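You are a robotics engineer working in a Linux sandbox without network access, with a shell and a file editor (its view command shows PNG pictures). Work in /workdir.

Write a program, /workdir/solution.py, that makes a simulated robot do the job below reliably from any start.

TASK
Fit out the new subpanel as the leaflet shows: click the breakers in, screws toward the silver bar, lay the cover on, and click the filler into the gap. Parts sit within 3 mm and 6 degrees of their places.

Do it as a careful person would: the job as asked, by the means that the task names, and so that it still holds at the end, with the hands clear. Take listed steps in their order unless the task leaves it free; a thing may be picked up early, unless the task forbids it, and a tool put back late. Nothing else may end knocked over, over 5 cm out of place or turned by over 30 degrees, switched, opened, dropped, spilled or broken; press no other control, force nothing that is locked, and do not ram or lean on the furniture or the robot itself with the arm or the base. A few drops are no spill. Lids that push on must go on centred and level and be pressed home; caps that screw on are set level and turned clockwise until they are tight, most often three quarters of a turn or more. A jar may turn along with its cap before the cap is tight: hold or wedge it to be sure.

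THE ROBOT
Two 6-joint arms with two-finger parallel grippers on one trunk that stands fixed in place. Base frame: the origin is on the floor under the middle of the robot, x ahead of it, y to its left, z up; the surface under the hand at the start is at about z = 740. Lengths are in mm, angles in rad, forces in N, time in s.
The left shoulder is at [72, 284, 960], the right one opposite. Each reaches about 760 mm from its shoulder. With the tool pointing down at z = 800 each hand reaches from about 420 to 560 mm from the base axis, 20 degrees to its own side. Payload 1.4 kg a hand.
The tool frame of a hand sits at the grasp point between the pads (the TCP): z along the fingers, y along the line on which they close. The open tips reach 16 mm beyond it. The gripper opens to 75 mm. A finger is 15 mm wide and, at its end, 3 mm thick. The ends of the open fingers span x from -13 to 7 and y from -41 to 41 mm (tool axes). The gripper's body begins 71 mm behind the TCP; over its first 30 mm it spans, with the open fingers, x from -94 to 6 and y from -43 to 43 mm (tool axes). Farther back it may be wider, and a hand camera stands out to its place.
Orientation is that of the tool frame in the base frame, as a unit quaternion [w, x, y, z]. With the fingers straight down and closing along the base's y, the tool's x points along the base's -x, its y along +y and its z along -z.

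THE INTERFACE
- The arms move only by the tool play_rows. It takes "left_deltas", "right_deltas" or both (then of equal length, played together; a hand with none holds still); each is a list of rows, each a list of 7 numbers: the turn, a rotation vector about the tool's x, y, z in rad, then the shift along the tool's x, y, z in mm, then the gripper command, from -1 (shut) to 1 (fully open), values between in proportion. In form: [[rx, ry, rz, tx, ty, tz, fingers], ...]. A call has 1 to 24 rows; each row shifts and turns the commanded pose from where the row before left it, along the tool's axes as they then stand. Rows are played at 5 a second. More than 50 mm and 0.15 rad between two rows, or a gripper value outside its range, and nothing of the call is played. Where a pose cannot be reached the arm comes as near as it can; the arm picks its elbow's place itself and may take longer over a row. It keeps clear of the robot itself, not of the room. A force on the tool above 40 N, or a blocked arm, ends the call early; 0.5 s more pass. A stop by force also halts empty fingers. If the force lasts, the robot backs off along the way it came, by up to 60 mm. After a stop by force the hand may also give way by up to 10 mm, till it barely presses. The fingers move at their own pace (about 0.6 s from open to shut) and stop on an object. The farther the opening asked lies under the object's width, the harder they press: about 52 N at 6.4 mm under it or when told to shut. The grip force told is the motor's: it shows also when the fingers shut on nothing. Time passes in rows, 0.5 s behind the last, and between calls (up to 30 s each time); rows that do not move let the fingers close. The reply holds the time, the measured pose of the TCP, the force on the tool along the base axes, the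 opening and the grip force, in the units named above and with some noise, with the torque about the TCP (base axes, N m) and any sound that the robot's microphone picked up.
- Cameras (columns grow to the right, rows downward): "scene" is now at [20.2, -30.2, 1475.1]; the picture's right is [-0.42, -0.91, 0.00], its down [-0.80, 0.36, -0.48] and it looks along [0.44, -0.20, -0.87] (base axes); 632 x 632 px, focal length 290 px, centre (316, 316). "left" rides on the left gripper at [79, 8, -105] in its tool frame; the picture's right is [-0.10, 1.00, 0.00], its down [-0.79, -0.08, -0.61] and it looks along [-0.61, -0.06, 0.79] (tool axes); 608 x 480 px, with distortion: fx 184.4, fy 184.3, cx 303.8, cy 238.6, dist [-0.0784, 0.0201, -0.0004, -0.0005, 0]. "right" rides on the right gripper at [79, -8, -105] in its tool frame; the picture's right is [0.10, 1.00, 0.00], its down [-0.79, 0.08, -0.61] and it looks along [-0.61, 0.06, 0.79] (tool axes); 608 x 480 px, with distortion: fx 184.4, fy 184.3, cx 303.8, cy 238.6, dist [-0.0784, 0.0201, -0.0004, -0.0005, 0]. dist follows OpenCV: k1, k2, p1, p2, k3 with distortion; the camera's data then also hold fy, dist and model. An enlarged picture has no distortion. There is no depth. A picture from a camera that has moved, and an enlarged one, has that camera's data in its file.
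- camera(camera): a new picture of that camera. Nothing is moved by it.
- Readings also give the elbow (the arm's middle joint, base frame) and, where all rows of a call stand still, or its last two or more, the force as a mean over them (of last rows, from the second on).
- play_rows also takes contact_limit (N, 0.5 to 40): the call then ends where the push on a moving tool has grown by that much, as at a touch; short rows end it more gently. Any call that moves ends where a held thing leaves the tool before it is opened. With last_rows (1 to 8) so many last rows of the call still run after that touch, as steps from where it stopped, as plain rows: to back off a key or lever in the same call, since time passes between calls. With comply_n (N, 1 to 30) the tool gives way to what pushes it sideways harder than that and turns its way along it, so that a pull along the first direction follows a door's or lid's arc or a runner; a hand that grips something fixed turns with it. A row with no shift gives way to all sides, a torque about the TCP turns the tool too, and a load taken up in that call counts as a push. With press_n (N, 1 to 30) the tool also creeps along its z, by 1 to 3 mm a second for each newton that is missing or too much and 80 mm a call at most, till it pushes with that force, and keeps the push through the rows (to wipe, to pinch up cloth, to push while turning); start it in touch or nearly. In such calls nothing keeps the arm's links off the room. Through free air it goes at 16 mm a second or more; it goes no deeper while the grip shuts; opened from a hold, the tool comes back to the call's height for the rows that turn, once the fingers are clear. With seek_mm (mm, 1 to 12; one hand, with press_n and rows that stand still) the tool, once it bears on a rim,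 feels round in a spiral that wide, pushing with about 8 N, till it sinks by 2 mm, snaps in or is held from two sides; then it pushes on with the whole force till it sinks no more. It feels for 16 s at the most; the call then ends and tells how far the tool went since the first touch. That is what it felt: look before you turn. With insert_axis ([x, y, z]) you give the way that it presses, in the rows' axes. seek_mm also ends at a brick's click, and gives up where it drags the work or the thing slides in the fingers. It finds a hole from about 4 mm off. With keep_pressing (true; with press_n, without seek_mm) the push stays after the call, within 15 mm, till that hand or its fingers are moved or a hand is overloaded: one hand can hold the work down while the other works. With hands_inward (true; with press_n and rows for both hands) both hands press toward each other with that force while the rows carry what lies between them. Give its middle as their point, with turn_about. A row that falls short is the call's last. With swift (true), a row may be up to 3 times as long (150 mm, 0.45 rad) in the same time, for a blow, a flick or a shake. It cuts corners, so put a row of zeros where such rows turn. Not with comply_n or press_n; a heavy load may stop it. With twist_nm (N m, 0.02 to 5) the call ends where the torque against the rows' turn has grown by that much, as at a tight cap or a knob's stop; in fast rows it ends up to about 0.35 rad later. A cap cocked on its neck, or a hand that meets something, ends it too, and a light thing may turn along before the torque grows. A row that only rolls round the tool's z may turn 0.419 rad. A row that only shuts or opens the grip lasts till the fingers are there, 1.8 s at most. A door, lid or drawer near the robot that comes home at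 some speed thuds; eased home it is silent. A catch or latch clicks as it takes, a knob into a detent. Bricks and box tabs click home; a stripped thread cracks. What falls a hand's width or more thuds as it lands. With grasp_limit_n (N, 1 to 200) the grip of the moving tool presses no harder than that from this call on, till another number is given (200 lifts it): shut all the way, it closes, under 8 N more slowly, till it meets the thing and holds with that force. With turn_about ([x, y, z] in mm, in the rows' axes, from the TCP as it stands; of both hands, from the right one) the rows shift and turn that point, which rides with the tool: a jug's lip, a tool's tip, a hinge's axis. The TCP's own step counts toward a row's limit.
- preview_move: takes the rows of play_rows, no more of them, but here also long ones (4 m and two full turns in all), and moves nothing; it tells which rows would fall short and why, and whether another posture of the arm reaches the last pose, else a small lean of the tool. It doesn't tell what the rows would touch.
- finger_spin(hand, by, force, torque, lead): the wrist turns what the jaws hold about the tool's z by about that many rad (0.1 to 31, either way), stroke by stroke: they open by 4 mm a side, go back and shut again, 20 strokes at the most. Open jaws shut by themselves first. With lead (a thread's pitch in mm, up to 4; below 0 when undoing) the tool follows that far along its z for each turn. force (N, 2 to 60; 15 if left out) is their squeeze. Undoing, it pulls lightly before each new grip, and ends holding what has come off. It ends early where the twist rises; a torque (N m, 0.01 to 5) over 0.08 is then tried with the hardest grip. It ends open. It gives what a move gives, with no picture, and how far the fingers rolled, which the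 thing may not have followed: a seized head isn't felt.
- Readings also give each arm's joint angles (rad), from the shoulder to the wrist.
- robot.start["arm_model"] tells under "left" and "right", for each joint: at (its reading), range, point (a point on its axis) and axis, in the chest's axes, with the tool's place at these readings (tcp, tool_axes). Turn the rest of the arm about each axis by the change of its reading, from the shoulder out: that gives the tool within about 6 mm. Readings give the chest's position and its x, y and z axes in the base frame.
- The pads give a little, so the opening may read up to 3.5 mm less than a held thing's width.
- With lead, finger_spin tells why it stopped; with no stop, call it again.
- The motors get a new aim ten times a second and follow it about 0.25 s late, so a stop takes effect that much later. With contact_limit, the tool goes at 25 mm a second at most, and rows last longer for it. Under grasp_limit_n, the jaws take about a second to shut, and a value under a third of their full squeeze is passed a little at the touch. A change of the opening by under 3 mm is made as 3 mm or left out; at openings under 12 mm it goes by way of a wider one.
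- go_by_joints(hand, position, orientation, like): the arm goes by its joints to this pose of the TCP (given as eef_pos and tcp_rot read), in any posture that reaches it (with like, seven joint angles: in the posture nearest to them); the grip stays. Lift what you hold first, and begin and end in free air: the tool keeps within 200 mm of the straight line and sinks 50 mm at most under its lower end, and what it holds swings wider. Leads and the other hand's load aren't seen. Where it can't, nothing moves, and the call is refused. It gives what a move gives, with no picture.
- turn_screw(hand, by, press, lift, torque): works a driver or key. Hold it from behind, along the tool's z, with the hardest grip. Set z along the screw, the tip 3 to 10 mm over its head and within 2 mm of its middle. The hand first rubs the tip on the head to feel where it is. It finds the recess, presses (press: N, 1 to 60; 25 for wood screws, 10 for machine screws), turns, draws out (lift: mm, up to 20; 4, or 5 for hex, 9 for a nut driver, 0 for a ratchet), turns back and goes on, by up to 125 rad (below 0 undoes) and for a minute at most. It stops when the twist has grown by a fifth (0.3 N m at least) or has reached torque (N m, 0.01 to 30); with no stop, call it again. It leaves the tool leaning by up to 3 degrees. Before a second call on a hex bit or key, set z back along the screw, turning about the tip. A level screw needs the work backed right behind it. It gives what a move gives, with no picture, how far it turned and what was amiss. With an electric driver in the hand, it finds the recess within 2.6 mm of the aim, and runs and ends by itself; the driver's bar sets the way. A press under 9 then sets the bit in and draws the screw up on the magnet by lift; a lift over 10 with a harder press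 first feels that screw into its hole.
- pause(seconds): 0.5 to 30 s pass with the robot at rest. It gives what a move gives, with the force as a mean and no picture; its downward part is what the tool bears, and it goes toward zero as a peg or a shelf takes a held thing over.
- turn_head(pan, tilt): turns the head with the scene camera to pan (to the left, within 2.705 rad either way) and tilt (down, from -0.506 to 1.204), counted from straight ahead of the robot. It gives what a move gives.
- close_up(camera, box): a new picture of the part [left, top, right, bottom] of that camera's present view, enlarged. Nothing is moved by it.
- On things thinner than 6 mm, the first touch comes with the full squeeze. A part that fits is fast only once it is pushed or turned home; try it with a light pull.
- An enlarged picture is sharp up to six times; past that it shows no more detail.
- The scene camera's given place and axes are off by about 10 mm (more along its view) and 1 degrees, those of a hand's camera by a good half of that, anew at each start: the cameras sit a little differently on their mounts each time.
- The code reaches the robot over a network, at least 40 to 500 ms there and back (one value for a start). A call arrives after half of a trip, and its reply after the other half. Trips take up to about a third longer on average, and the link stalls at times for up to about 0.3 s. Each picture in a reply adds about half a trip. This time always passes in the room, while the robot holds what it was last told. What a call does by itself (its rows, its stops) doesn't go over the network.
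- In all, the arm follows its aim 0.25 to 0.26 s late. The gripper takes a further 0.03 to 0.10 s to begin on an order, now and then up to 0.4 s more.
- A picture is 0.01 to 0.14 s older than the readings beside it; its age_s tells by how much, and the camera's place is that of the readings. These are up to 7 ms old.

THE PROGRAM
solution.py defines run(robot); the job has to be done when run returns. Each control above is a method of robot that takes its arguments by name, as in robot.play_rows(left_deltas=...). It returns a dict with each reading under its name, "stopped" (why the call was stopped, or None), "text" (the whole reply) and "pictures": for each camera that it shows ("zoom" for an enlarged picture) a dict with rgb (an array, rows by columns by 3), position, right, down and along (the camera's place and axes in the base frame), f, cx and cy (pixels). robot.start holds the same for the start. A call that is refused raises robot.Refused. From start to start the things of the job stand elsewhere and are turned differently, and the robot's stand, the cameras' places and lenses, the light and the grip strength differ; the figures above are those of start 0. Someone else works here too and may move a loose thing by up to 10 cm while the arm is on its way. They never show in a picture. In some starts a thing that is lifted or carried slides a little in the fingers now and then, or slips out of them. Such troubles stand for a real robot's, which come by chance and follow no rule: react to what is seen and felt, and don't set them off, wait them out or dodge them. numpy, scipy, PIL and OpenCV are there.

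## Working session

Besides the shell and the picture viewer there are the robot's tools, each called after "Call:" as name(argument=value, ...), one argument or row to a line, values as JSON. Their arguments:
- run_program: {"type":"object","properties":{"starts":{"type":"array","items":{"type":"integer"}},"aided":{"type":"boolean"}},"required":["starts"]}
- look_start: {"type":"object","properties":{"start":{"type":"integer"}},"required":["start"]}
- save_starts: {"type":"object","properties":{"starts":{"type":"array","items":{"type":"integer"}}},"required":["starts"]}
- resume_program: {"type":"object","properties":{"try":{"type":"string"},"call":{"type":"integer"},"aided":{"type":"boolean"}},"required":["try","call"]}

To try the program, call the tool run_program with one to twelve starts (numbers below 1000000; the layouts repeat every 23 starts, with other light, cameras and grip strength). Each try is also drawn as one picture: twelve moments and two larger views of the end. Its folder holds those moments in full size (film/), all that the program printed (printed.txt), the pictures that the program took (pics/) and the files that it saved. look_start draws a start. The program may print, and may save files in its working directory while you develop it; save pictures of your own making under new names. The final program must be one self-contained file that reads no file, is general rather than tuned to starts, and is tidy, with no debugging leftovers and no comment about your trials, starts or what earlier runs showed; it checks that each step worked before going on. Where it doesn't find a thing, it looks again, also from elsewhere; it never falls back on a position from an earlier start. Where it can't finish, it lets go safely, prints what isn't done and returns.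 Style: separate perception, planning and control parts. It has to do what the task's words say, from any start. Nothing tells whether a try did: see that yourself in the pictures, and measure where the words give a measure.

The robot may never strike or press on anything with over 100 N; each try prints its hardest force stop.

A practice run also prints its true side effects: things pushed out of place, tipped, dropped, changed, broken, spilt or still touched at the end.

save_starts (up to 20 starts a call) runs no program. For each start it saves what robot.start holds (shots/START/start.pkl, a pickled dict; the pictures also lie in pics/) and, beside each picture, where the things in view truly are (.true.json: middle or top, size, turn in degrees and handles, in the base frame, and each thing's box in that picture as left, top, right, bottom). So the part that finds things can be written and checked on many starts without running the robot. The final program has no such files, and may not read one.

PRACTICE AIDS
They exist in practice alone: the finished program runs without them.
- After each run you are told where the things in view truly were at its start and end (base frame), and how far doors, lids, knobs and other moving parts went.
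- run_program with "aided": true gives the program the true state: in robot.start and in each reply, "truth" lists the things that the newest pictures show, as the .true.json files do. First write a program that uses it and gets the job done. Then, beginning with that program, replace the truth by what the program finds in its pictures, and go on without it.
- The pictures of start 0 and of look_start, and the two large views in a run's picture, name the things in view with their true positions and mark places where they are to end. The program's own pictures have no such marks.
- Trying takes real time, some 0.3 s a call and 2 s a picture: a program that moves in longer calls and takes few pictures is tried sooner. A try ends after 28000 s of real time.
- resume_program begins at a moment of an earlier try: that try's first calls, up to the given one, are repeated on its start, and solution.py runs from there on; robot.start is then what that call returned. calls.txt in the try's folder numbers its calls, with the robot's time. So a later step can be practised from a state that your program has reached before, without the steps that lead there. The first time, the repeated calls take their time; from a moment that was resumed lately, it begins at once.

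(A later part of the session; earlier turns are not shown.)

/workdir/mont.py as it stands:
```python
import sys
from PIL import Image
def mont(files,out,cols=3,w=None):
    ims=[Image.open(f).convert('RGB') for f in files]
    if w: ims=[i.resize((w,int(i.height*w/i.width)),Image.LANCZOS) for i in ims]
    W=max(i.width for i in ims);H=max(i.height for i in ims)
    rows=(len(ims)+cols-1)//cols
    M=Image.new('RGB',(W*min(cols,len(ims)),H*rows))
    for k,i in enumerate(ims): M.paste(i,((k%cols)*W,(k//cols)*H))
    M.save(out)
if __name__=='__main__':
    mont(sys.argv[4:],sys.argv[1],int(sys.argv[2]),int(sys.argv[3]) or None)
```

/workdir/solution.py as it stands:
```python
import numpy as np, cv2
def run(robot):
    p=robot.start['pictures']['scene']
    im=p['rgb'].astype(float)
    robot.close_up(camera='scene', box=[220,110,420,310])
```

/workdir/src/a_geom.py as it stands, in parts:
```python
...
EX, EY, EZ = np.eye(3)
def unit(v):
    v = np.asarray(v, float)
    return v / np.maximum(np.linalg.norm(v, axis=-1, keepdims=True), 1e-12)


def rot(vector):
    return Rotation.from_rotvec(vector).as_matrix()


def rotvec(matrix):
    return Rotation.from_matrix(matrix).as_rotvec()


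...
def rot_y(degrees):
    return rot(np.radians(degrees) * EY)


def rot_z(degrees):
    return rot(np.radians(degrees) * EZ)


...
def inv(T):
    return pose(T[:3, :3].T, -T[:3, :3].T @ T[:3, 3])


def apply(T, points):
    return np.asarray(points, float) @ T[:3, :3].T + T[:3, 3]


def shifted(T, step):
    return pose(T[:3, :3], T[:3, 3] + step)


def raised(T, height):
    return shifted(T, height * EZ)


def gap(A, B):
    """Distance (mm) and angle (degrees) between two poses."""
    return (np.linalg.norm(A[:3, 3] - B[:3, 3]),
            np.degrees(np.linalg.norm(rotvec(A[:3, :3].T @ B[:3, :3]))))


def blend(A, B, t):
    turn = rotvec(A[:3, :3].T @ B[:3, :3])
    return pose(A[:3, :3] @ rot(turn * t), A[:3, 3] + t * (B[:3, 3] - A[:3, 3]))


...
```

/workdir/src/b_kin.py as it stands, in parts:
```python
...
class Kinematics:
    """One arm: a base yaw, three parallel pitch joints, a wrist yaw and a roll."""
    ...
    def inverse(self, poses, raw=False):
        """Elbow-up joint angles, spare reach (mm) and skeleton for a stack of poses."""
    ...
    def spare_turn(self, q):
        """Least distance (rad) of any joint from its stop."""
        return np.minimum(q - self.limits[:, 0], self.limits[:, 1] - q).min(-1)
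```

View /workdir/tmp/a.png

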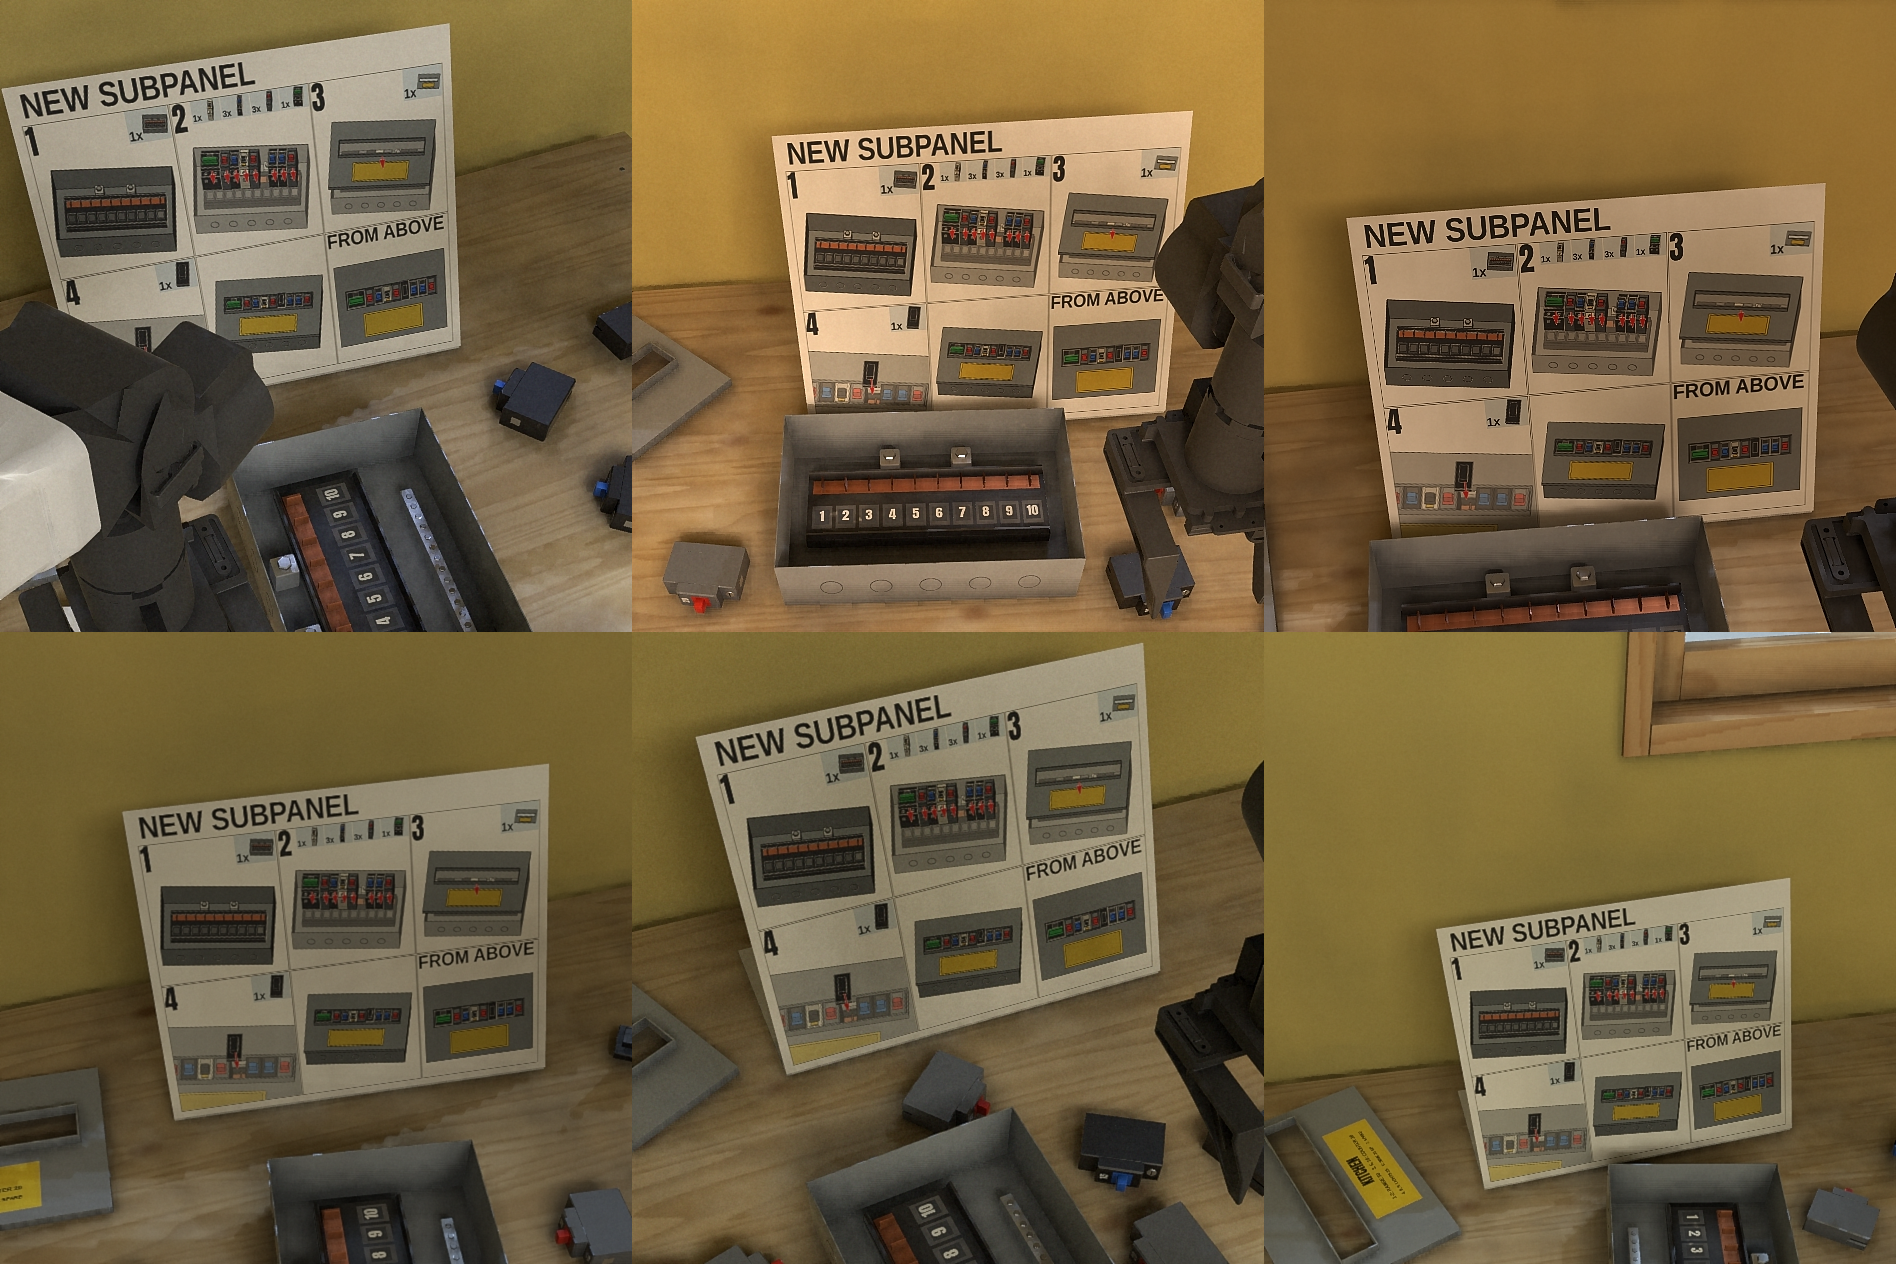

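```bash
cd /workdir; cat > tmp/probe_base.py <<'EOF'
import pickle
np.set_printoptions(precision=2,suppress=True,linewidth=200)
def quat_R(q):
    return Rotation.from_quat([q[1],q[2],q[3],q[0]]).as_matrix()
DOWN=np.diag([-1.,1,-1])
class P:
    def __init__(s,robot):
        s.r=robot; s.last=robot.start; s.log=[]
        s.K={h:Kinematics(robot.start['arm_model'][h],np.array(robot.start['chest position'])) for h in('left','right')}
        s.cmd={h:s.pose(h) for h in('left','right')}; s.g={'left':1.,'right':1.}
    def pose(s,h): return pose(quat_R(s.last[h+'_tcp_rot']),s.last[h+'_eef_pos'])
    def q(s,h): return np.array(s.last[h+'_joint angles'])[[0,1,3,4,5,6]]
    def rows(s,h,rows,**kw):
        r=s.r.play_rows(**{h+'_deltas':[list(map(float,x)) for x in rows]},**kw); s.last=r
        s.log.append(('rows',h,rows,kw,{k:v for k,v in r.items() if k!='pictures'}))
        return r
    def go(s,h,T,g=None,step=40,hold=0,**kw):
        if g is not None: s.g[h]=g
        d,a=gap(s.cmd[h],T); n=max(1,int(np.ceil(max(d/step,a/7.5))))
        rows=[];A=s.cmd[h]
        for i in range(n):
            B=blend(s.cmd[h],T,(i+1)/n); D=inv(A)@B; rows.append([*rotvec(D[:3,:3]),*D[:3,3],s.g[h]]); A=B
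        rows+=[[0,0,0,0,0,0,s.g[h]]]*hold
        for i in range(0,len(rows),24):
            r=s.rows(h,rows[i:i+24],**kw)
            if r['stopped']: print('STOP',r['stopped'])
        s.cmd[h]=T
        return r
    def err(s,h):
        M=s.pose(h);C=s.cmd[h]
        return M[:3,3]-C[:3,3], np.degrees(rotvec(M[:3,:3]@C[:3,:3].T))
    def shot(s,cam,box=None,tag=''):
        r=s.r.camera(camera=cam) if box is None else s.r.close_up(camera=cam,box=[float(b) for b in box])
        p=list(r['pictures'].values())[0]
        s.log.append(('pic',cam,tag,p,r.get('truth'),{k:v for k,v in s.last.items() if k!='pictures'}))
        return p
    def zoom_at(s,cam,P0,Pw,half,tag=''):
        d=np.array(Pw,float)-P0['position']; x=d@P0['right']/(d@P0['along']); y=d@P0['down']/(d@P0['along'])
        k=P0.get('dist',[0,0]); r2=x*x+y*y; f=1+k[0]*r2+k[1]*r2*r2
        u=P0['cx']+P0['f']*x*f; v=P0['cy']+P0['f']*y*f
        H,W=P0['rgb'].shape[:2]; hv=half*H/W
        u=np.clip(u,half,W-half); v=np.clip(v,hv,H-hv)
        return s.shot(cam,[u-half,v-hv,u+half,v+hv],tag)
    def save(s): pickle.dump(s.log,open('log.pkl','wb'))
EOF
cat > tmp/p.py <<'EOF'
def run(robot):
    p=P(robot)
    h='right'
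    r=p.go(h,pose(DOWN,[400,-200,900]))
    print(r['text']); print(list(r.keys()), list(r.get('pictures',{}).keys()))
    print('err',*p.err(h))
    for k in range(2):
        p.go(h,p.cmd[h]); print('still',*p.err(h),p.last['right_force'])
    for d in ([1,0,0],[1,0,0],[1,0,0],[1,0,0],[1,0,0],[-1,0,0],[-1,0,0],[-1,0,0],[-1,0,0],[-1,0,0],[0,1,0],[0,1,0],[0,1,0],[0,1,0],[0,-1,0],[0,-1,0],[0,-1,0],[0,-1,0],[0,0,2],[0,0,2],[0,0,2],[0,0,-2],[0,0,-2],[0,0,-2]):
        p.go(h,shifted(p.cmd[h],np.array(d,float))); print(d,p.pose(h)[:3,3],*p.err(h),p.last['right_force'])
    for T in (pose(DOWN,[400,-200,860]), pose(rot_z(90)@DOWN,[370,-190,860]), pose(rot_z(-90)@DOWN,[370,-210,860]),pose(rot_y(25)@DOWN,[400,-200,870]),pose(rot_z(-90)@rot_y(25)@DOWN,[370,-230,870])):
        print(p.K[h].inverse(T[None])[:2])
        p.go(h,T); print('err',*p.err(h))
        P0=p.shot(h)
        p.zoom_at(h,P0,[340,-190,760],200)
        z=p.zoom_at(h,P0,[340,-170,760],80)
    print({k:(v if k!='rgb' else v.shape) for k,v in z.items()})
    p.save()
EOF
cat src/a_geom.py src/b_kin.py tmp/probe_base.py tmp/p.py > solution.py
```

```text
(no output)
```

Call:
run_program(
  starts=[8],
  aided=true,
)

```text
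start 8: the program ran to its end; ended at 40 s after 47 calls; force stops 0; side effects: none; picture: runs/005_start8/film.png
truly, at the start (base frame, mm): new subpanel middle [370.0, -201.0, 774.0], turned 5.0 degrees; subpanel cover middle [737.0, 116.0, 750.0], turned 117.0 degrees; double breaker middle [504.0, 211.0, 765.0], turned 52.0 degrees; twenty amp breaker middle [461.0, -16.0, 752.0], turned -45.0 degrees; fifteen amp breaker middle [482.0, -383.0, 752.0], turned 178.0 degrees; ground fault breaker middle [470.0, 60.0, 752.0], turned -21.0 degrees; twenty amp breaker middle [602.0, -258.0, 752.0], turned -110.0 degrees; fifteen amp breaker middle [449.0, -513.0, 752.0], turned -41.0 degrees; fifteen amp breaker middle [297.0, -602.0, 752.0], turned 172.0 degrees; twenty amp breaker middle [367.0, -375.0, 752.0], turned 125.0 degrees; filler plate middle [553.0, -729.0, 750.0], turned -21.0 degrees
truly, at the end (base frame, mm): new subpanel middle [370.0, -201.0, 774.0], turned 5.0 degrees; subpanel cover middle [737.0, 116.0, 750.0], turned 117.0 degrees; double breaker middle [504.0, 211.0, 765.0], turned 52.0 degrees; twenty amp breaker middle [461.0, -16.0, 752.0], turned -45.0 degrees; fifteen amp breaker middle [482.0, -383.0, 752.0], turned 178.0 degrees; ground fault breaker middle [470.0, 60.0, 752.0], turned -21.0 degrees; twenty amp breaker middle [602.0, -258.0, 752.0], turned -110.0 degrees; fifteen amp breaker middle [449.0, -513.0, 752.0], turned -41.0 degrees; fifteen amp breaker middle [297.0, -602.0, 752.0], turned 172.0 degrees; twenty amp breaker middle [367.0, -375.0, 752.0], turned 125.0 degrees; filler plate middle [553.0, -729.0, 750.0], turned -21.0 degrees; leaflet middle [792.0, -322.0, 873.0], turned -89.0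 degrees
] [ 405.  -200.   900.6] [0.  0.  0.6] [ 0.34 -0.46  0.11] [-2.7, -0.7, -0.7]
[-1, 0, 0] [ 403.7 -199.7  899.7] [-0.3  0.3 -0.3] [ 0.23 -0.23  0.23] [2.2, -0.4, -0.4]
[-1, 0, 0] [ 403.6 -199.7  899.6] [ 0.6  0.3 -0.4] [ 0.23 -0.23  0.23] [2.0, 0.3, 0.6]
[-1, 0, 0] [ 401.5 -200.1  899.1] [-0.5 -0.1 -0.9] [0.23 0.   0.23] [3.4, 0.4, 0.8]
[-1, 0, 0] [ 401.1 -199.8  899.6] [ 0.1  0.2 -0.4] [ 0.23 -0.11  0.34] [2.7, 0.4, 0.5]
[-1, 0, 0] [ 399.3 -200.   900. ] [-0.7  0.   0. ] [0.23 0.   0.34] [3.0, 0.3, 1.2]
[0, 1, 0] [ 399.  -198.8  899.4] [-1.   0.2 -0.6] [0.23 0.   0.34] [2.8, 0.3, 0.6]
[0, 1, 0] [ 399.7 -198.3  899.8] [-0.3 -0.3 -0.2] [ 0.23 -0.11  0.34] [-2.5, -0.7, -0.4]
[0, 1, 0] [ 399.4 -197.3  900.1] [-0.6 -0.3  0.1] [ 0.23 -0.11  0.34] [-1.7, -1.1, -0.2]
[0, 1, 0] [ 400.  -195.9  900.2] [0.  0.1 0.2] [ 0.23 -0.23  0.34] [-5.5, -1.5, -1.0]
[0, -1, 0] [ 400.  -196.6  900.2] [0.  0.4 0.2] [ 0.23 -0.23  0.23] [0.6, 0.6, -0.3]
[0, -1, 0] [ 400.3 -197.4  900.1] [0.3 0.6 0.1] [ 0.23 -0.23  0.11] [-1.6, -0.5, 0.1]
[0, -1, 0] [ 400.1 -198.   900. ] [0.1 1.  0. ] [ 0.23 -0.23  0.11] [3.3, 1.6, -0.3]
[0, -1, 0] [ 399.1 -199.2  899.5] [-0.9  0.8 -0.5] [ 0.23 -0.11  0.11] [3.4, 1.3, 0.6]
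[0, 0, 2] [ 399.6 -199.4  901.4] [-0.4  0.6 -0.6] [ 0.23 -0.11  0.11] [0.3, 0.6, -2.6]
[0, 0, 2] [ 400.3 -199.5  903.1] [ 0.3  0.5 -0.9] [ 0.23 -0.11  0.  ] [0.0, -0.1, -1.0]
[0, 0, 2] [ 399.8 -199.7  905.3] [-0.2  0.3 -0.7] [ 0.23 -0.11  0.  ] [-0.4, 0.1, -1.0]
[0, 0, -2] [ 399.2 -199.8  903.8] [-0.8  0.2 -0.2] [ 0.23 -0.11  0.11] [2.8, 2.1, -1.0]
[0, 0, -2] [ 399.5 -199.5  903.4] [-0.5  0.5  1.4] [ 0.23 -0.11  0.11] [1.1, 1.1, 0.8]
[0, 0, -2] [ 399.6 -199.6  901.4] [-0.4  0.4  1.4] [ 0.23 -0.23  0.11] [0.9, 0.3, 0.3]
(array([[0.25, 0.56, 1.6 , 0.99, 1.57, 0.25]]), array([113.98]))
err [1.  0.5 2.3] [ 0.34 -0.23  0.  ]
(array([[ 0.46,  0.38,  1.86,  0.9 ,  1.57, -1.11]]), array([161.02]))
err [-0.2  0.  -0.2] [ 0.    0.32 -0.32]
(array([[0.15, 0.26, 2.02, 0.86, 1.57, 1.72]]), array([190.89]))
err [-0.3 -0.3 -0.9] [-0.08  0.41  0.32]
(array([[0.22, 1.  , 0.95, 1.62, 1.48, 0.2 ]]), array([31.73]))
err [ 6.2  1.6 -8.1] [-0.44 -4.67 -7.31]
(array([[-0.13,  0.32,  2.05,  0.83,  1.14,  1.43]]), array([197.23]))
err [-7.5  3.4 -3.4] [-1.61 -1.71 -6.53]
{'position': array([ 354.3, -194.9,  996.3]), 'right': array([ 1.  , -0.02,  0.07]), 'down': array([-0.04, -0.97,  0.25]), 'along': array([ 0.06, -0.25, -0.97]), 'f': 661.3, 'cx': 404.8, 'cy': 496.4, 'age_s': 0.073, 'rgb': (480, 608, 3)}
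```

```bash
cd /workdir; head -42 runs/005_start8/printed.txt; ls runs/005_start8/pics | tr '\n' ' '; cat runs/005_start8/calls.txt | tr '\n' ';'
```

```text
time: 1.8
left_eef_pos: [314.5, 347.6, 959.5]
left_tcp_rot: [-0.003, -0.001, 1.0, 0.004]
left_force: [-0.6, 0.6, 0.1]
left_wrist_torque: [0.02, 0.03, 0.02]
left_finger_gap: 74.9
left_gripper_force: 0.1
left_joint angles: [-0.154, 0.122, 0.0, 1.778, 1.246, 1.578, -0.152]
left_elbow: [112.0, 308.0, 1221.8]
right_eef_pos: [399.1, -200.2, 901.0]
right_tcp_rot: [0.002, -0.002, 1.0, 0.003]
right_force: [-4.2, -1.1, 0.2]
right_wrist_torque: [0.0, 0.0, 0.03]
right_finger_gap: 74.9
right_gripper_force: 0.1
right_joint angles: [0.253, 0.503, 0.0, 1.508, 1.124, 1.567, 0.25]
right_elbow: [202.0, -263.1, 1191.0]
right joints allow a turn about the tool's z of: [1.745, -2.443]
chest position: [-0.2, 0.0, 960.0]
chest axes: [[1.0, 0.0, 0.0], [0.0, 1.0, 0.0], [0.0, 0.0, 1.0]]
head pan, tilt: [-0.332, 1.056]
['stopped', 'text', 'time', 'left_eef_pos', 'left_tcp_rot', 'left_force', 'left_wrist_torque', 'left_finger_gap', 'left_gripper_force', 'left_joint angles', 'left_elbow', 'right_eef_pos', 'right_tcp_rot', 'right_force', 'right_wrist_torque', 'right_finger_gap', 'right_gripper_force', 'right_joint angles', 'right_elbow', "right joints allow a turn about the tool's z of", 'chest position', 'chest axes', 'head pan, tilt', 'truth', 'pictures'] []
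err [-0.9 -0.2  1. ] [ 0.34 -0.23  0.23]
still [-0.8 -0.3  1.1] [ 0.34 -0.23  0.34] [-2.3, -0.9, -1.0]
still [-0.7 -0.2  1.1] [ 0.34 -0.23  0.34] [-2.9, -2.1, -0.8]
[1, 0, 0] [ 400.8 -199.9  900.8] [-0.2  0.1  0.8] [ 0.34 -0.23  0.34] [-3.6, -1.5, 0.1]
[1, 0, 0] [ 401.9 -199.8  899.9] [-0.1  0.2 -0.1] [ 0.34 -0.23  0.34] [-4.6, -1.0, -0.6]
[1, 0, 0] [ 403.3 -199.4  900.1] [0.3 0.6 0.1] [ 0.34 -0.23  0.34] [-3.2, -1.0, -0.9]
[1, 0, 0] [ 404.2 -199.5  900.4] [0.2 0.5 0.4] [ 0.34 -0.23  0.23] [-4.0, -1.1, -0.6]
[1, 0, 0] [ 405.  -200.   900.6] [0.  0.  0.6] [ 0.34 -0.46  0.11] [-2.7, -0.7, -0.7]
[-1, 0, 0] [ 403.7 -199.7  899.7] [-0.3  0.3 -0.3] [ 0.23 -0.23  0.23] [2.2, -0.4, -0.4]
[-1, 0, 0] [ 403.6 -199.7  899.6] [ 0.6  0.3 -0.4] [ 0.23 -0.23  0.23] [2.0, 0.3, 0.6]
[-1, 0, 0] [ 401.5 -200.1  899.1] [-0.5 -0.1 -0.9] [0.23 0.   0.23] [3.4, 0.4, 0.8]
[-1, 0, 0] [ 401.1 -199.8  899.6] [ 0.1  0.2 -0.4] [ 0.23 -0.11  0.34] [2.7, 0.4, 0.5]
[-1, 0, 0] [ 399.3 -200.   900. ] [-0.7  0.   0. ] [0.23 0.   0.34] [3.0, 0.3, 1.2]
[0, 1, 0] [ 399.  -198.8  899.4] [-1.   0.2 -0.6] [0.23 0.   0.34] [2.8, 0.3, 0.6]
[0, 1, 0] [ 399.7 -198.3  899.8] [-0.3 -0.3 -0.2] [ 0.23 -0.11  0.34] [-2.5, -0.7, -0.4]
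[0, 1, 0] [ 399.4 -197.3  900.1] [-0.6 -0.3  0.1] [ 0.23 -0.11  0.34] [-1.7, -1.1, -0.2]
[0, 1, 0] [ 400.  -195.9  900.2] [0.  0.1 0.2] [ 0.23 -0.23  0.34] [-5.5, -1.5, -1.0]
[0, -1, 0] [ 400.  -196.6  900.2] [0.  0.4 0.2] [ 0.23 -0.23  0.23] [0.6, 0.6, -0.3]
[0, -1, 0] [ 400.3 -197.4  900.1] [0.3 0.6 0.1] [ 0.23 -0.23  0.11] [-1.6, -0.5, 0.1]
[0, -1, 0] [ 400.1 -198.   900. ] [0.1 1.  0. ] [ 0.23 -0.23  0.11] [3.3, 1.6, -0.3]
000_left.json 000_left.png 000_right.json 000_right.png 000_scene.json 000_scene.png 033_right.json 033_right.png 034_zoom.json 034_zoom.png 035_zoom.json 035_zoom.png 037_right.json 037_right.png 038_zoom.json 038_zoom.png 039_zoom.json 039_zoom.png 042_right.json 042_right.png 043_zoom.json 043_zoom.png 044_zoom.json 044_zoom.png 046_right.json 046_right.png 047_zoom.json 047_zoom.png 048_zoom.json 048_zoom.png 051_right.json 051_right.png 052_zoom.json 052_zoom.png 053_zoom.json 053_zoom.png 1 1.8 s play_rows;2 2.6 s play_rows;3 3.4 s play_rows;4 4.2 s play_rows;5 5.0 s play_rows;6 5.8 s play_rows;7 6.6 s play_rows;8 7.4 s play_rows;9 8.2 s play_rows;10 9.0 s play_rows;11 9.8 s play_rows;12 10.6 s play_rows;13 11.4 s play_rows;14 12.2 s play_rows;15 13.0 s play_rows;16 13.8 s play_rows;17 14.6 s play_rows;18 15.4 s play_rows;19 16.2 s play_rows;20 17.0 s play_rows;21 17.8 s play_rows;22 18.6 s play_rows;23 19.4 s play_rows;24 20.2 s play_rows;25 21.0 s play_rows;26 21.8 s play_rows;27 22.6 s play_rows;28 23.4 s play_rows;29 23.5 s camera;30 23.6 s close_up;31 23.8 s close_up;32 26.8 s play_rows;33 26.9 s camera;34 27.1 s close_up;35 27.2 s close_up;36 32.7 s play_rows;37 32.8 s camera;38 32.9 s close_up;39 33.0 s close_up;40 36.3 s play_rows;41 36.4 s camera;42 36.5 s close_up;43 36.7 s close_up;44 39.7 s play_rows;45 39.8 s camera;46 40.0 s close_up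;47 40.1 s close_up;
```

```bash
cd /workdir; python3 mont.py tmp/a.png 3 0 runs/005_start8/pics/{033_right,034_zoom,035_zoom,037_right,038_zoom,039_zoom,051_right,052_zoom,053_zoom}.png
```

```text
(no output)
```

View /workdir/tmp/a.png

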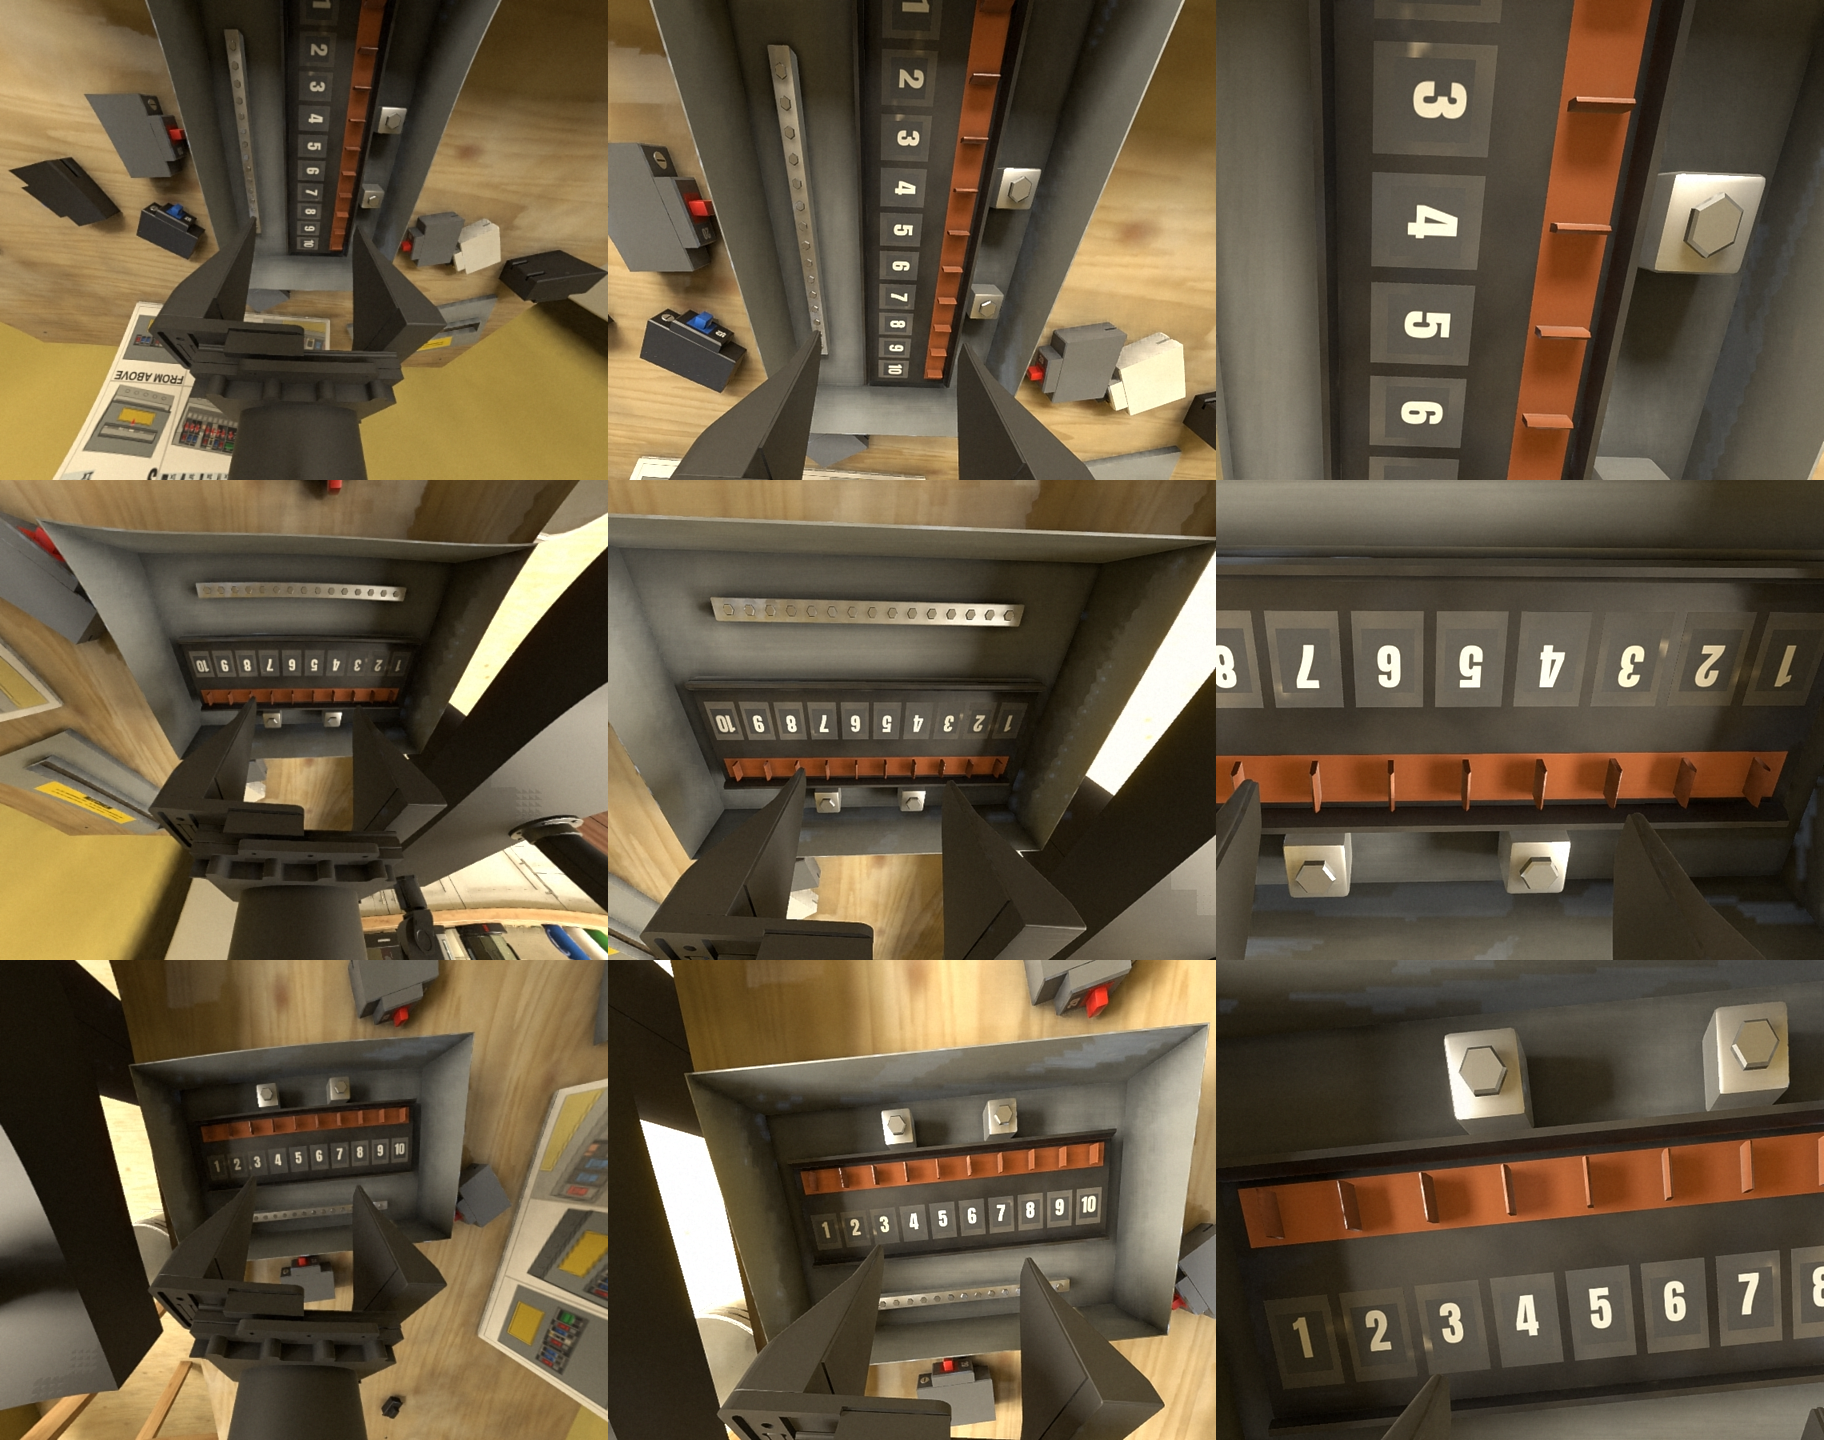

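```bash
cd /workdir; cat > tmp/p.py <<'EOF'
def feasible(K,Ts,mr=10,mt=.1):
    q,sp,sk=K.inverse(np.array(Ts)); return (sp>mr)&(K.spare_turn(q)>mt),q
def camT(p): return pose(np.stack([p['right'],p['down'],p['along']],1),p['position'])
def run(robot):
    p=P(robot)
    S=robot.start['pictures']['scene']; cam=S['position']
    h='right'; K=p.K[h]
    for axis,sg in((1,1),(0,1),(0,-1)):
        c=np.array([430,-150,1080.]); d=unit(cam-c)*sg
        Ts=[]
        for a in range(0,360,10):
            z=rot(d*np.radians(a))@unit(np.cross(d,EZ))
            R=np.stack([np.cross(d,z),d,z],1) if axis==1 else np.stack([d,np.cross(z,d),z],1)
            Ts.append(pose(R,c-R@np.array([-10,0,-60])))
        ok,q=feasible(K,Ts)
        if not ok.any(): print('none',axis,sg); continue
        i=np.argmax(np.where(ok,K.spare_turn(q),-9)); T=Ts[i]
        x,y,z,w=Rotation.from_matrix(T[:3,:3]).as_quat()
        r=robot.go_by_joints(hand=h,position=T[:3,3].tolist(),orientation=[w,x,y,z]); p.last=r; p.cmd[h]=T
        print(axis,sg,q[i],p.q(h),*p.err(h))
        p.zoom_at('scene',S,c,85,tag='grip')
    T=pose(DOWN,[330,-380,930]); x,y,z,w=Rotation.from_matrix(T[:3,:3]).as_quat()
    r=robot.go_by_joints(hand=h,position=T[:3,3].tolist(),orientation=[w,x,y,z]); p.last=r; p.cmd[h]=T
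    # views of breakers
    tr={}
    for t in robot.start['truth']: tr.setdefault(t['name'],[]).append(t)
    jobs=[('right',min(tr['twenty amp breaker'],key=lambda t:t['centre'][1])),('left',tr['double breaker'][0]),('left',tr['ground fault breaker'][0]),('right',tr['filler plate'][0])]
    for h,t in jobs:
        K=p.K[h]; C=inv(P(robot).pose(h))@camT(robot.start['pictures'][h])
        c=np.array(t['centre']); print(t)
        for az in range(0,360,60):
            Ts=[];sc=[]
            for yaw in range(0,360,10):
              for tilt in (-20,-10,0,10,20):
                for el in (40,55):
                  for dist in (170,200,240):
                    R=rot_z(yaw)@rot_y(tilt)@DOWN
                    cp=c+dist*(rot_z(az)@rot_y(-el)@EX)
                    T=pose(R,cp-R@C[:3,3]); v=apply(inv(T@C),c)
                    if T[2,3]<850 or v[2]<=0: continue
                    u,w=v[0]/v[2],v[1]/v[2]
                    if abs(u)>1 or w<-.9 or w>-.25: continue
                    Ts.append(T); sc.append(dist+el+30*abs(u)+abs(tilt))
            ok,q=feasible(K,Ts)
            ok&=np.array([T[0,3]>230 for T in Ts])
            if not ok.any(): print('no view',az); continue
            T=Ts[int(np.argmin(np.where(ok,sc,1e9)))]
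            x,y,z,w=Rotation.from_matrix(T[:3,:3]).as_quat()
            try:
                U=raised(T,40)
                r=robot.go_by_joints(hand=h,position=U[:3,3].tolist(),orientation=[w,x,y,z]); p.last=r; p.cmd[h]=U
            except Exception as e:
                print('refused',e); continue
            p.go(h,T)
            Tc=p.pose(h)@C; P0=dict(robot.start['pictures'][h]); P0.update(position=Tc[:3,3],right=Tc[:3,0],down=Tc[:3,1],along=Tc[:3,2])
            p.zoom_at(h,P0,c,100,tag=t['name'])
        p.go(h,raised(p.cmd[h],60))
    p.save()
EOF
cat src/a_geom.py src/b_kin.py tmp/probe_base.py tmp/p.py > solution.py
```

```text
(no output)
```

Call:
run_program(
  starts=[7],
  aided=true,
)

```text
start 7: the program ran to its end; ended at 49 s after 66 calls; force stops 0; side effects: none; picture: runs/006_start7/film.png
truly, at the start (base frame, mm): new subpanel middle [543.0, -116.0, 774.0], turned 86.0 degrees; subpanel cover middle [681.0, 338.0, 750.0], turned 84.0 degrees; double breaker middle [466.0, 394.0, 765.0], turned -154.0 degrees; twenty amp breaker middle [341.0, 253.0, 752.0], turned 168.0 degrees; fifteen amp breaker middle [681.0, -438.0, 752.0], turned 18.0 degrees; ground fault breaker middle [471.0, 147.0, 752.0], turned 8.0 degrees; twenty amp breaker middle [341.0, -12.0, 752.0], turned 64.0 degrees; fifteen amp breaker middle [373.0, -556.0, 752.0], turned 24.0 degrees; fifteen amp breaker middle [439.0, -421.0, 752.0], turned 29.0 degrees; twenty amp breaker middle [303.0, -316.0, 752.0], turned 93.0 degrees; filler plate middle [543.0, -316.0, 750.0], turned 89.0 degrees
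truly, at the end (base frame, mm): new subpanel middle [543.0, -116.0, 774.0], turned 86.0 degrees; subpanel cover middle [681.0, 338.0, 750.0], turned 84.0 degrees; double breaker middle [466.0, 394.0, 765.0], turned -154.0 degrees; twenty amp breaker middle [341.0, 253.0, 752.0], turned 168.0 degrees; fifteen amp breaker middle [681.0, -438.0, 752.0], turned 18.0 degrees; ground fault breaker middle [471.0, 147.0, 752.0], turned 8.0 degrees; twenty amp breaker middle [341.0, -12.0, 752.0], turned 64.0 degrees; fifteen amp breaker middle [373.0, -556.0, 752.0], turned 24.0 degrees; fifteen amp breaker middle [439.0, -421.0, 752.0], turned 29.0 degrees; twenty amp breaker middle [303.0, -316.0, 752.0], turned 93.0 degrees; filler plate middle [543.0, -316.0, 750.0], turned 89.0 degrees; leaflet middle [814.0, -144.0, 873.0], turned -87.0 degrees
1 1 [ 0.12  0.18  2.24 -1.08  0.59  0.96] [ 0.12  0.18  2.24 -1.09  0.6   0.96] [0.89 0.1  0.39] [ 0.09 -0.26 -0.41]
0 1 [0.11 0.46 1.46 1.06 0.38 1.01] [0.11 0.46 1.46 1.06 0.38 1.  ] [-0.23 -0.47  0.31] [-0.16 -0.07 -0.03]
0 -1 [ 0.18  0.01  2.3  -0.74  0.52 -0.81] [ 0.18  0.01  2.3  -0.73  0.52 -0.81] [ 0.7  -0.57 -0.9 ] [-0.09  0.34 -0.18]
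{'name': 'twenty amp breaker', 'centre': [303.0, -316.0, 752.0], 'size': [25.0, 76.0, 75.0], 'yaw': 93.0, 'tilt': 90, 'foot_top_z': [740.0, 765.0]}
{'name': 'double breaker', 'centre': [466.0, 394.0, 765.0], 'size': [50.0, 76.0, 75.0], 'yaw': -154.0, 'tilt': 90, 'foot_top_z': [740.0, 790.0]}
refused it found no way there; nothing moved
{'name': 'ground fault breaker', 'centre': [471.0, 147.0, 752.0], 'size': [25.0, 76.0, 75.0], 'yaw': 8.0, 'tilt': 90, 'foot_top_z': [740.0, 765.0]}
no view 0
no view 300
{'name': 'filler plate', 'centre': [543.0, -316.0, 750.0], 'size': [25.0, 50.0, 20.0], 'yaw': 89.0, 'tilt': 0, 'foot_top_z': [740.0, 760.0]}
no view 0
no view 60
no view 300
```

```bash
cd /workdir; cat > tmp/lib.py <<'EOF'
exec(open('/workdir/src/a_geom.py').read()); exec(open('/workdir/src/b_kin.py').read()); exec(open('/workdir/tmp/probe_base.py').read())
from PIL import Image
def pics(run): return [e for e in pickle.load(open(f'/workdir/runs/{run}/log.pkl','rb')) if e[0]=='pic']
def camT(p): return pose(np.stack([p['right'],p['down'],p['along']],1),p['position'])
def prj(p,P):
    d=apply(inv(camT(p)),P); return np.stack([p['cx']+p['f']*d[...,0]/d[...,2],p['cy']+p['f']*d[...,1]/d[...,2]],-1)
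def tile(ims,out,cols=3):
    H=max(i.shape[0] for i in ims);W=max(i.shape[1] for i in ims);rows=(len(ims)+cols-1)//cols
    M=np.zeros((H*rows,W*min(cols,len(ims)),3),np.uint8)
    for k,i in enumerate(ims): M[(k//cols)*H:(k//cols)*H+i.shape[0],(k%cols)*W:(k%cols)*W+i.shape[1]]=i
    Image.fromarray(M).save(out)
def gam(im,g=.6): return (255*(im/255.)**g).astype(np.uint8)
EOF
cat > tmp/t.py <<'EOF'
exec(open('tmp/lib.py').read())
L=pics('006_start7'); ims=[]
for k,e in enumerate(L[:3]):
    p=e[3]; T=pose(quat_R(e[5]['right_tcp_rot']),e[5]['right_eef_pos']); im=gam(p['rgb']).copy()
    ax=0 if k==0 else 1
    for a in range(-120,121,20):
        A=np.zeros((2,3));A[:,ax]=a;A[:,2]=[-200,20]; u=prj(p,apply(T,A)).astype(int); cv2.line(im,tuple(u[0]),tuple(u[1]),(255,0,0) if a==0 else (0,255,255),1); cv2.putText(im,str(a),tuple(u[1]),0,.4,(0,0,255),1)
    for z in range(-200,21,20):
        A=np.zeros((2,3));A[:,ax]=[-120,120];A[:,2]=z; u=prj(p,apply(T,A)).astype(int); cv2.line(im,tuple(u[0]),tuple(u[1]),(255,0,0) if z==0 else (0,255,255),1); cv2.putText(im,str(z),tuple(u[1]),0,.4,(0,0,255),1)
    ims.append((.6*gam(p['rgb'])+.4*im).astype(np.uint8))
tile(ims,'tmp/a.png')
tile([gam(e[3]['rgb'],.8)[40:440,84:524] for e in L[3:15]],'tmp/b.png',4)
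print([e[2] for e in L])
EOF
python3 tmp/t.py
```

```text
['grip', 'grip', 'grip', 'twenty amp breaker', 'twenty amp breaker', 'twenty amp breaker', 'twenty amp breaker', 'twenty amp breaker', 'twenty amp breaker', 'double breaker', 'double breaker', 'double breaker', 'double breaker', 'double breaker', 'ground fault breaker', 'ground fault breaker', 'ground fault breaker', 'ground fault breaker', 'filler plate', 'filler plate', 'filler plate']
```

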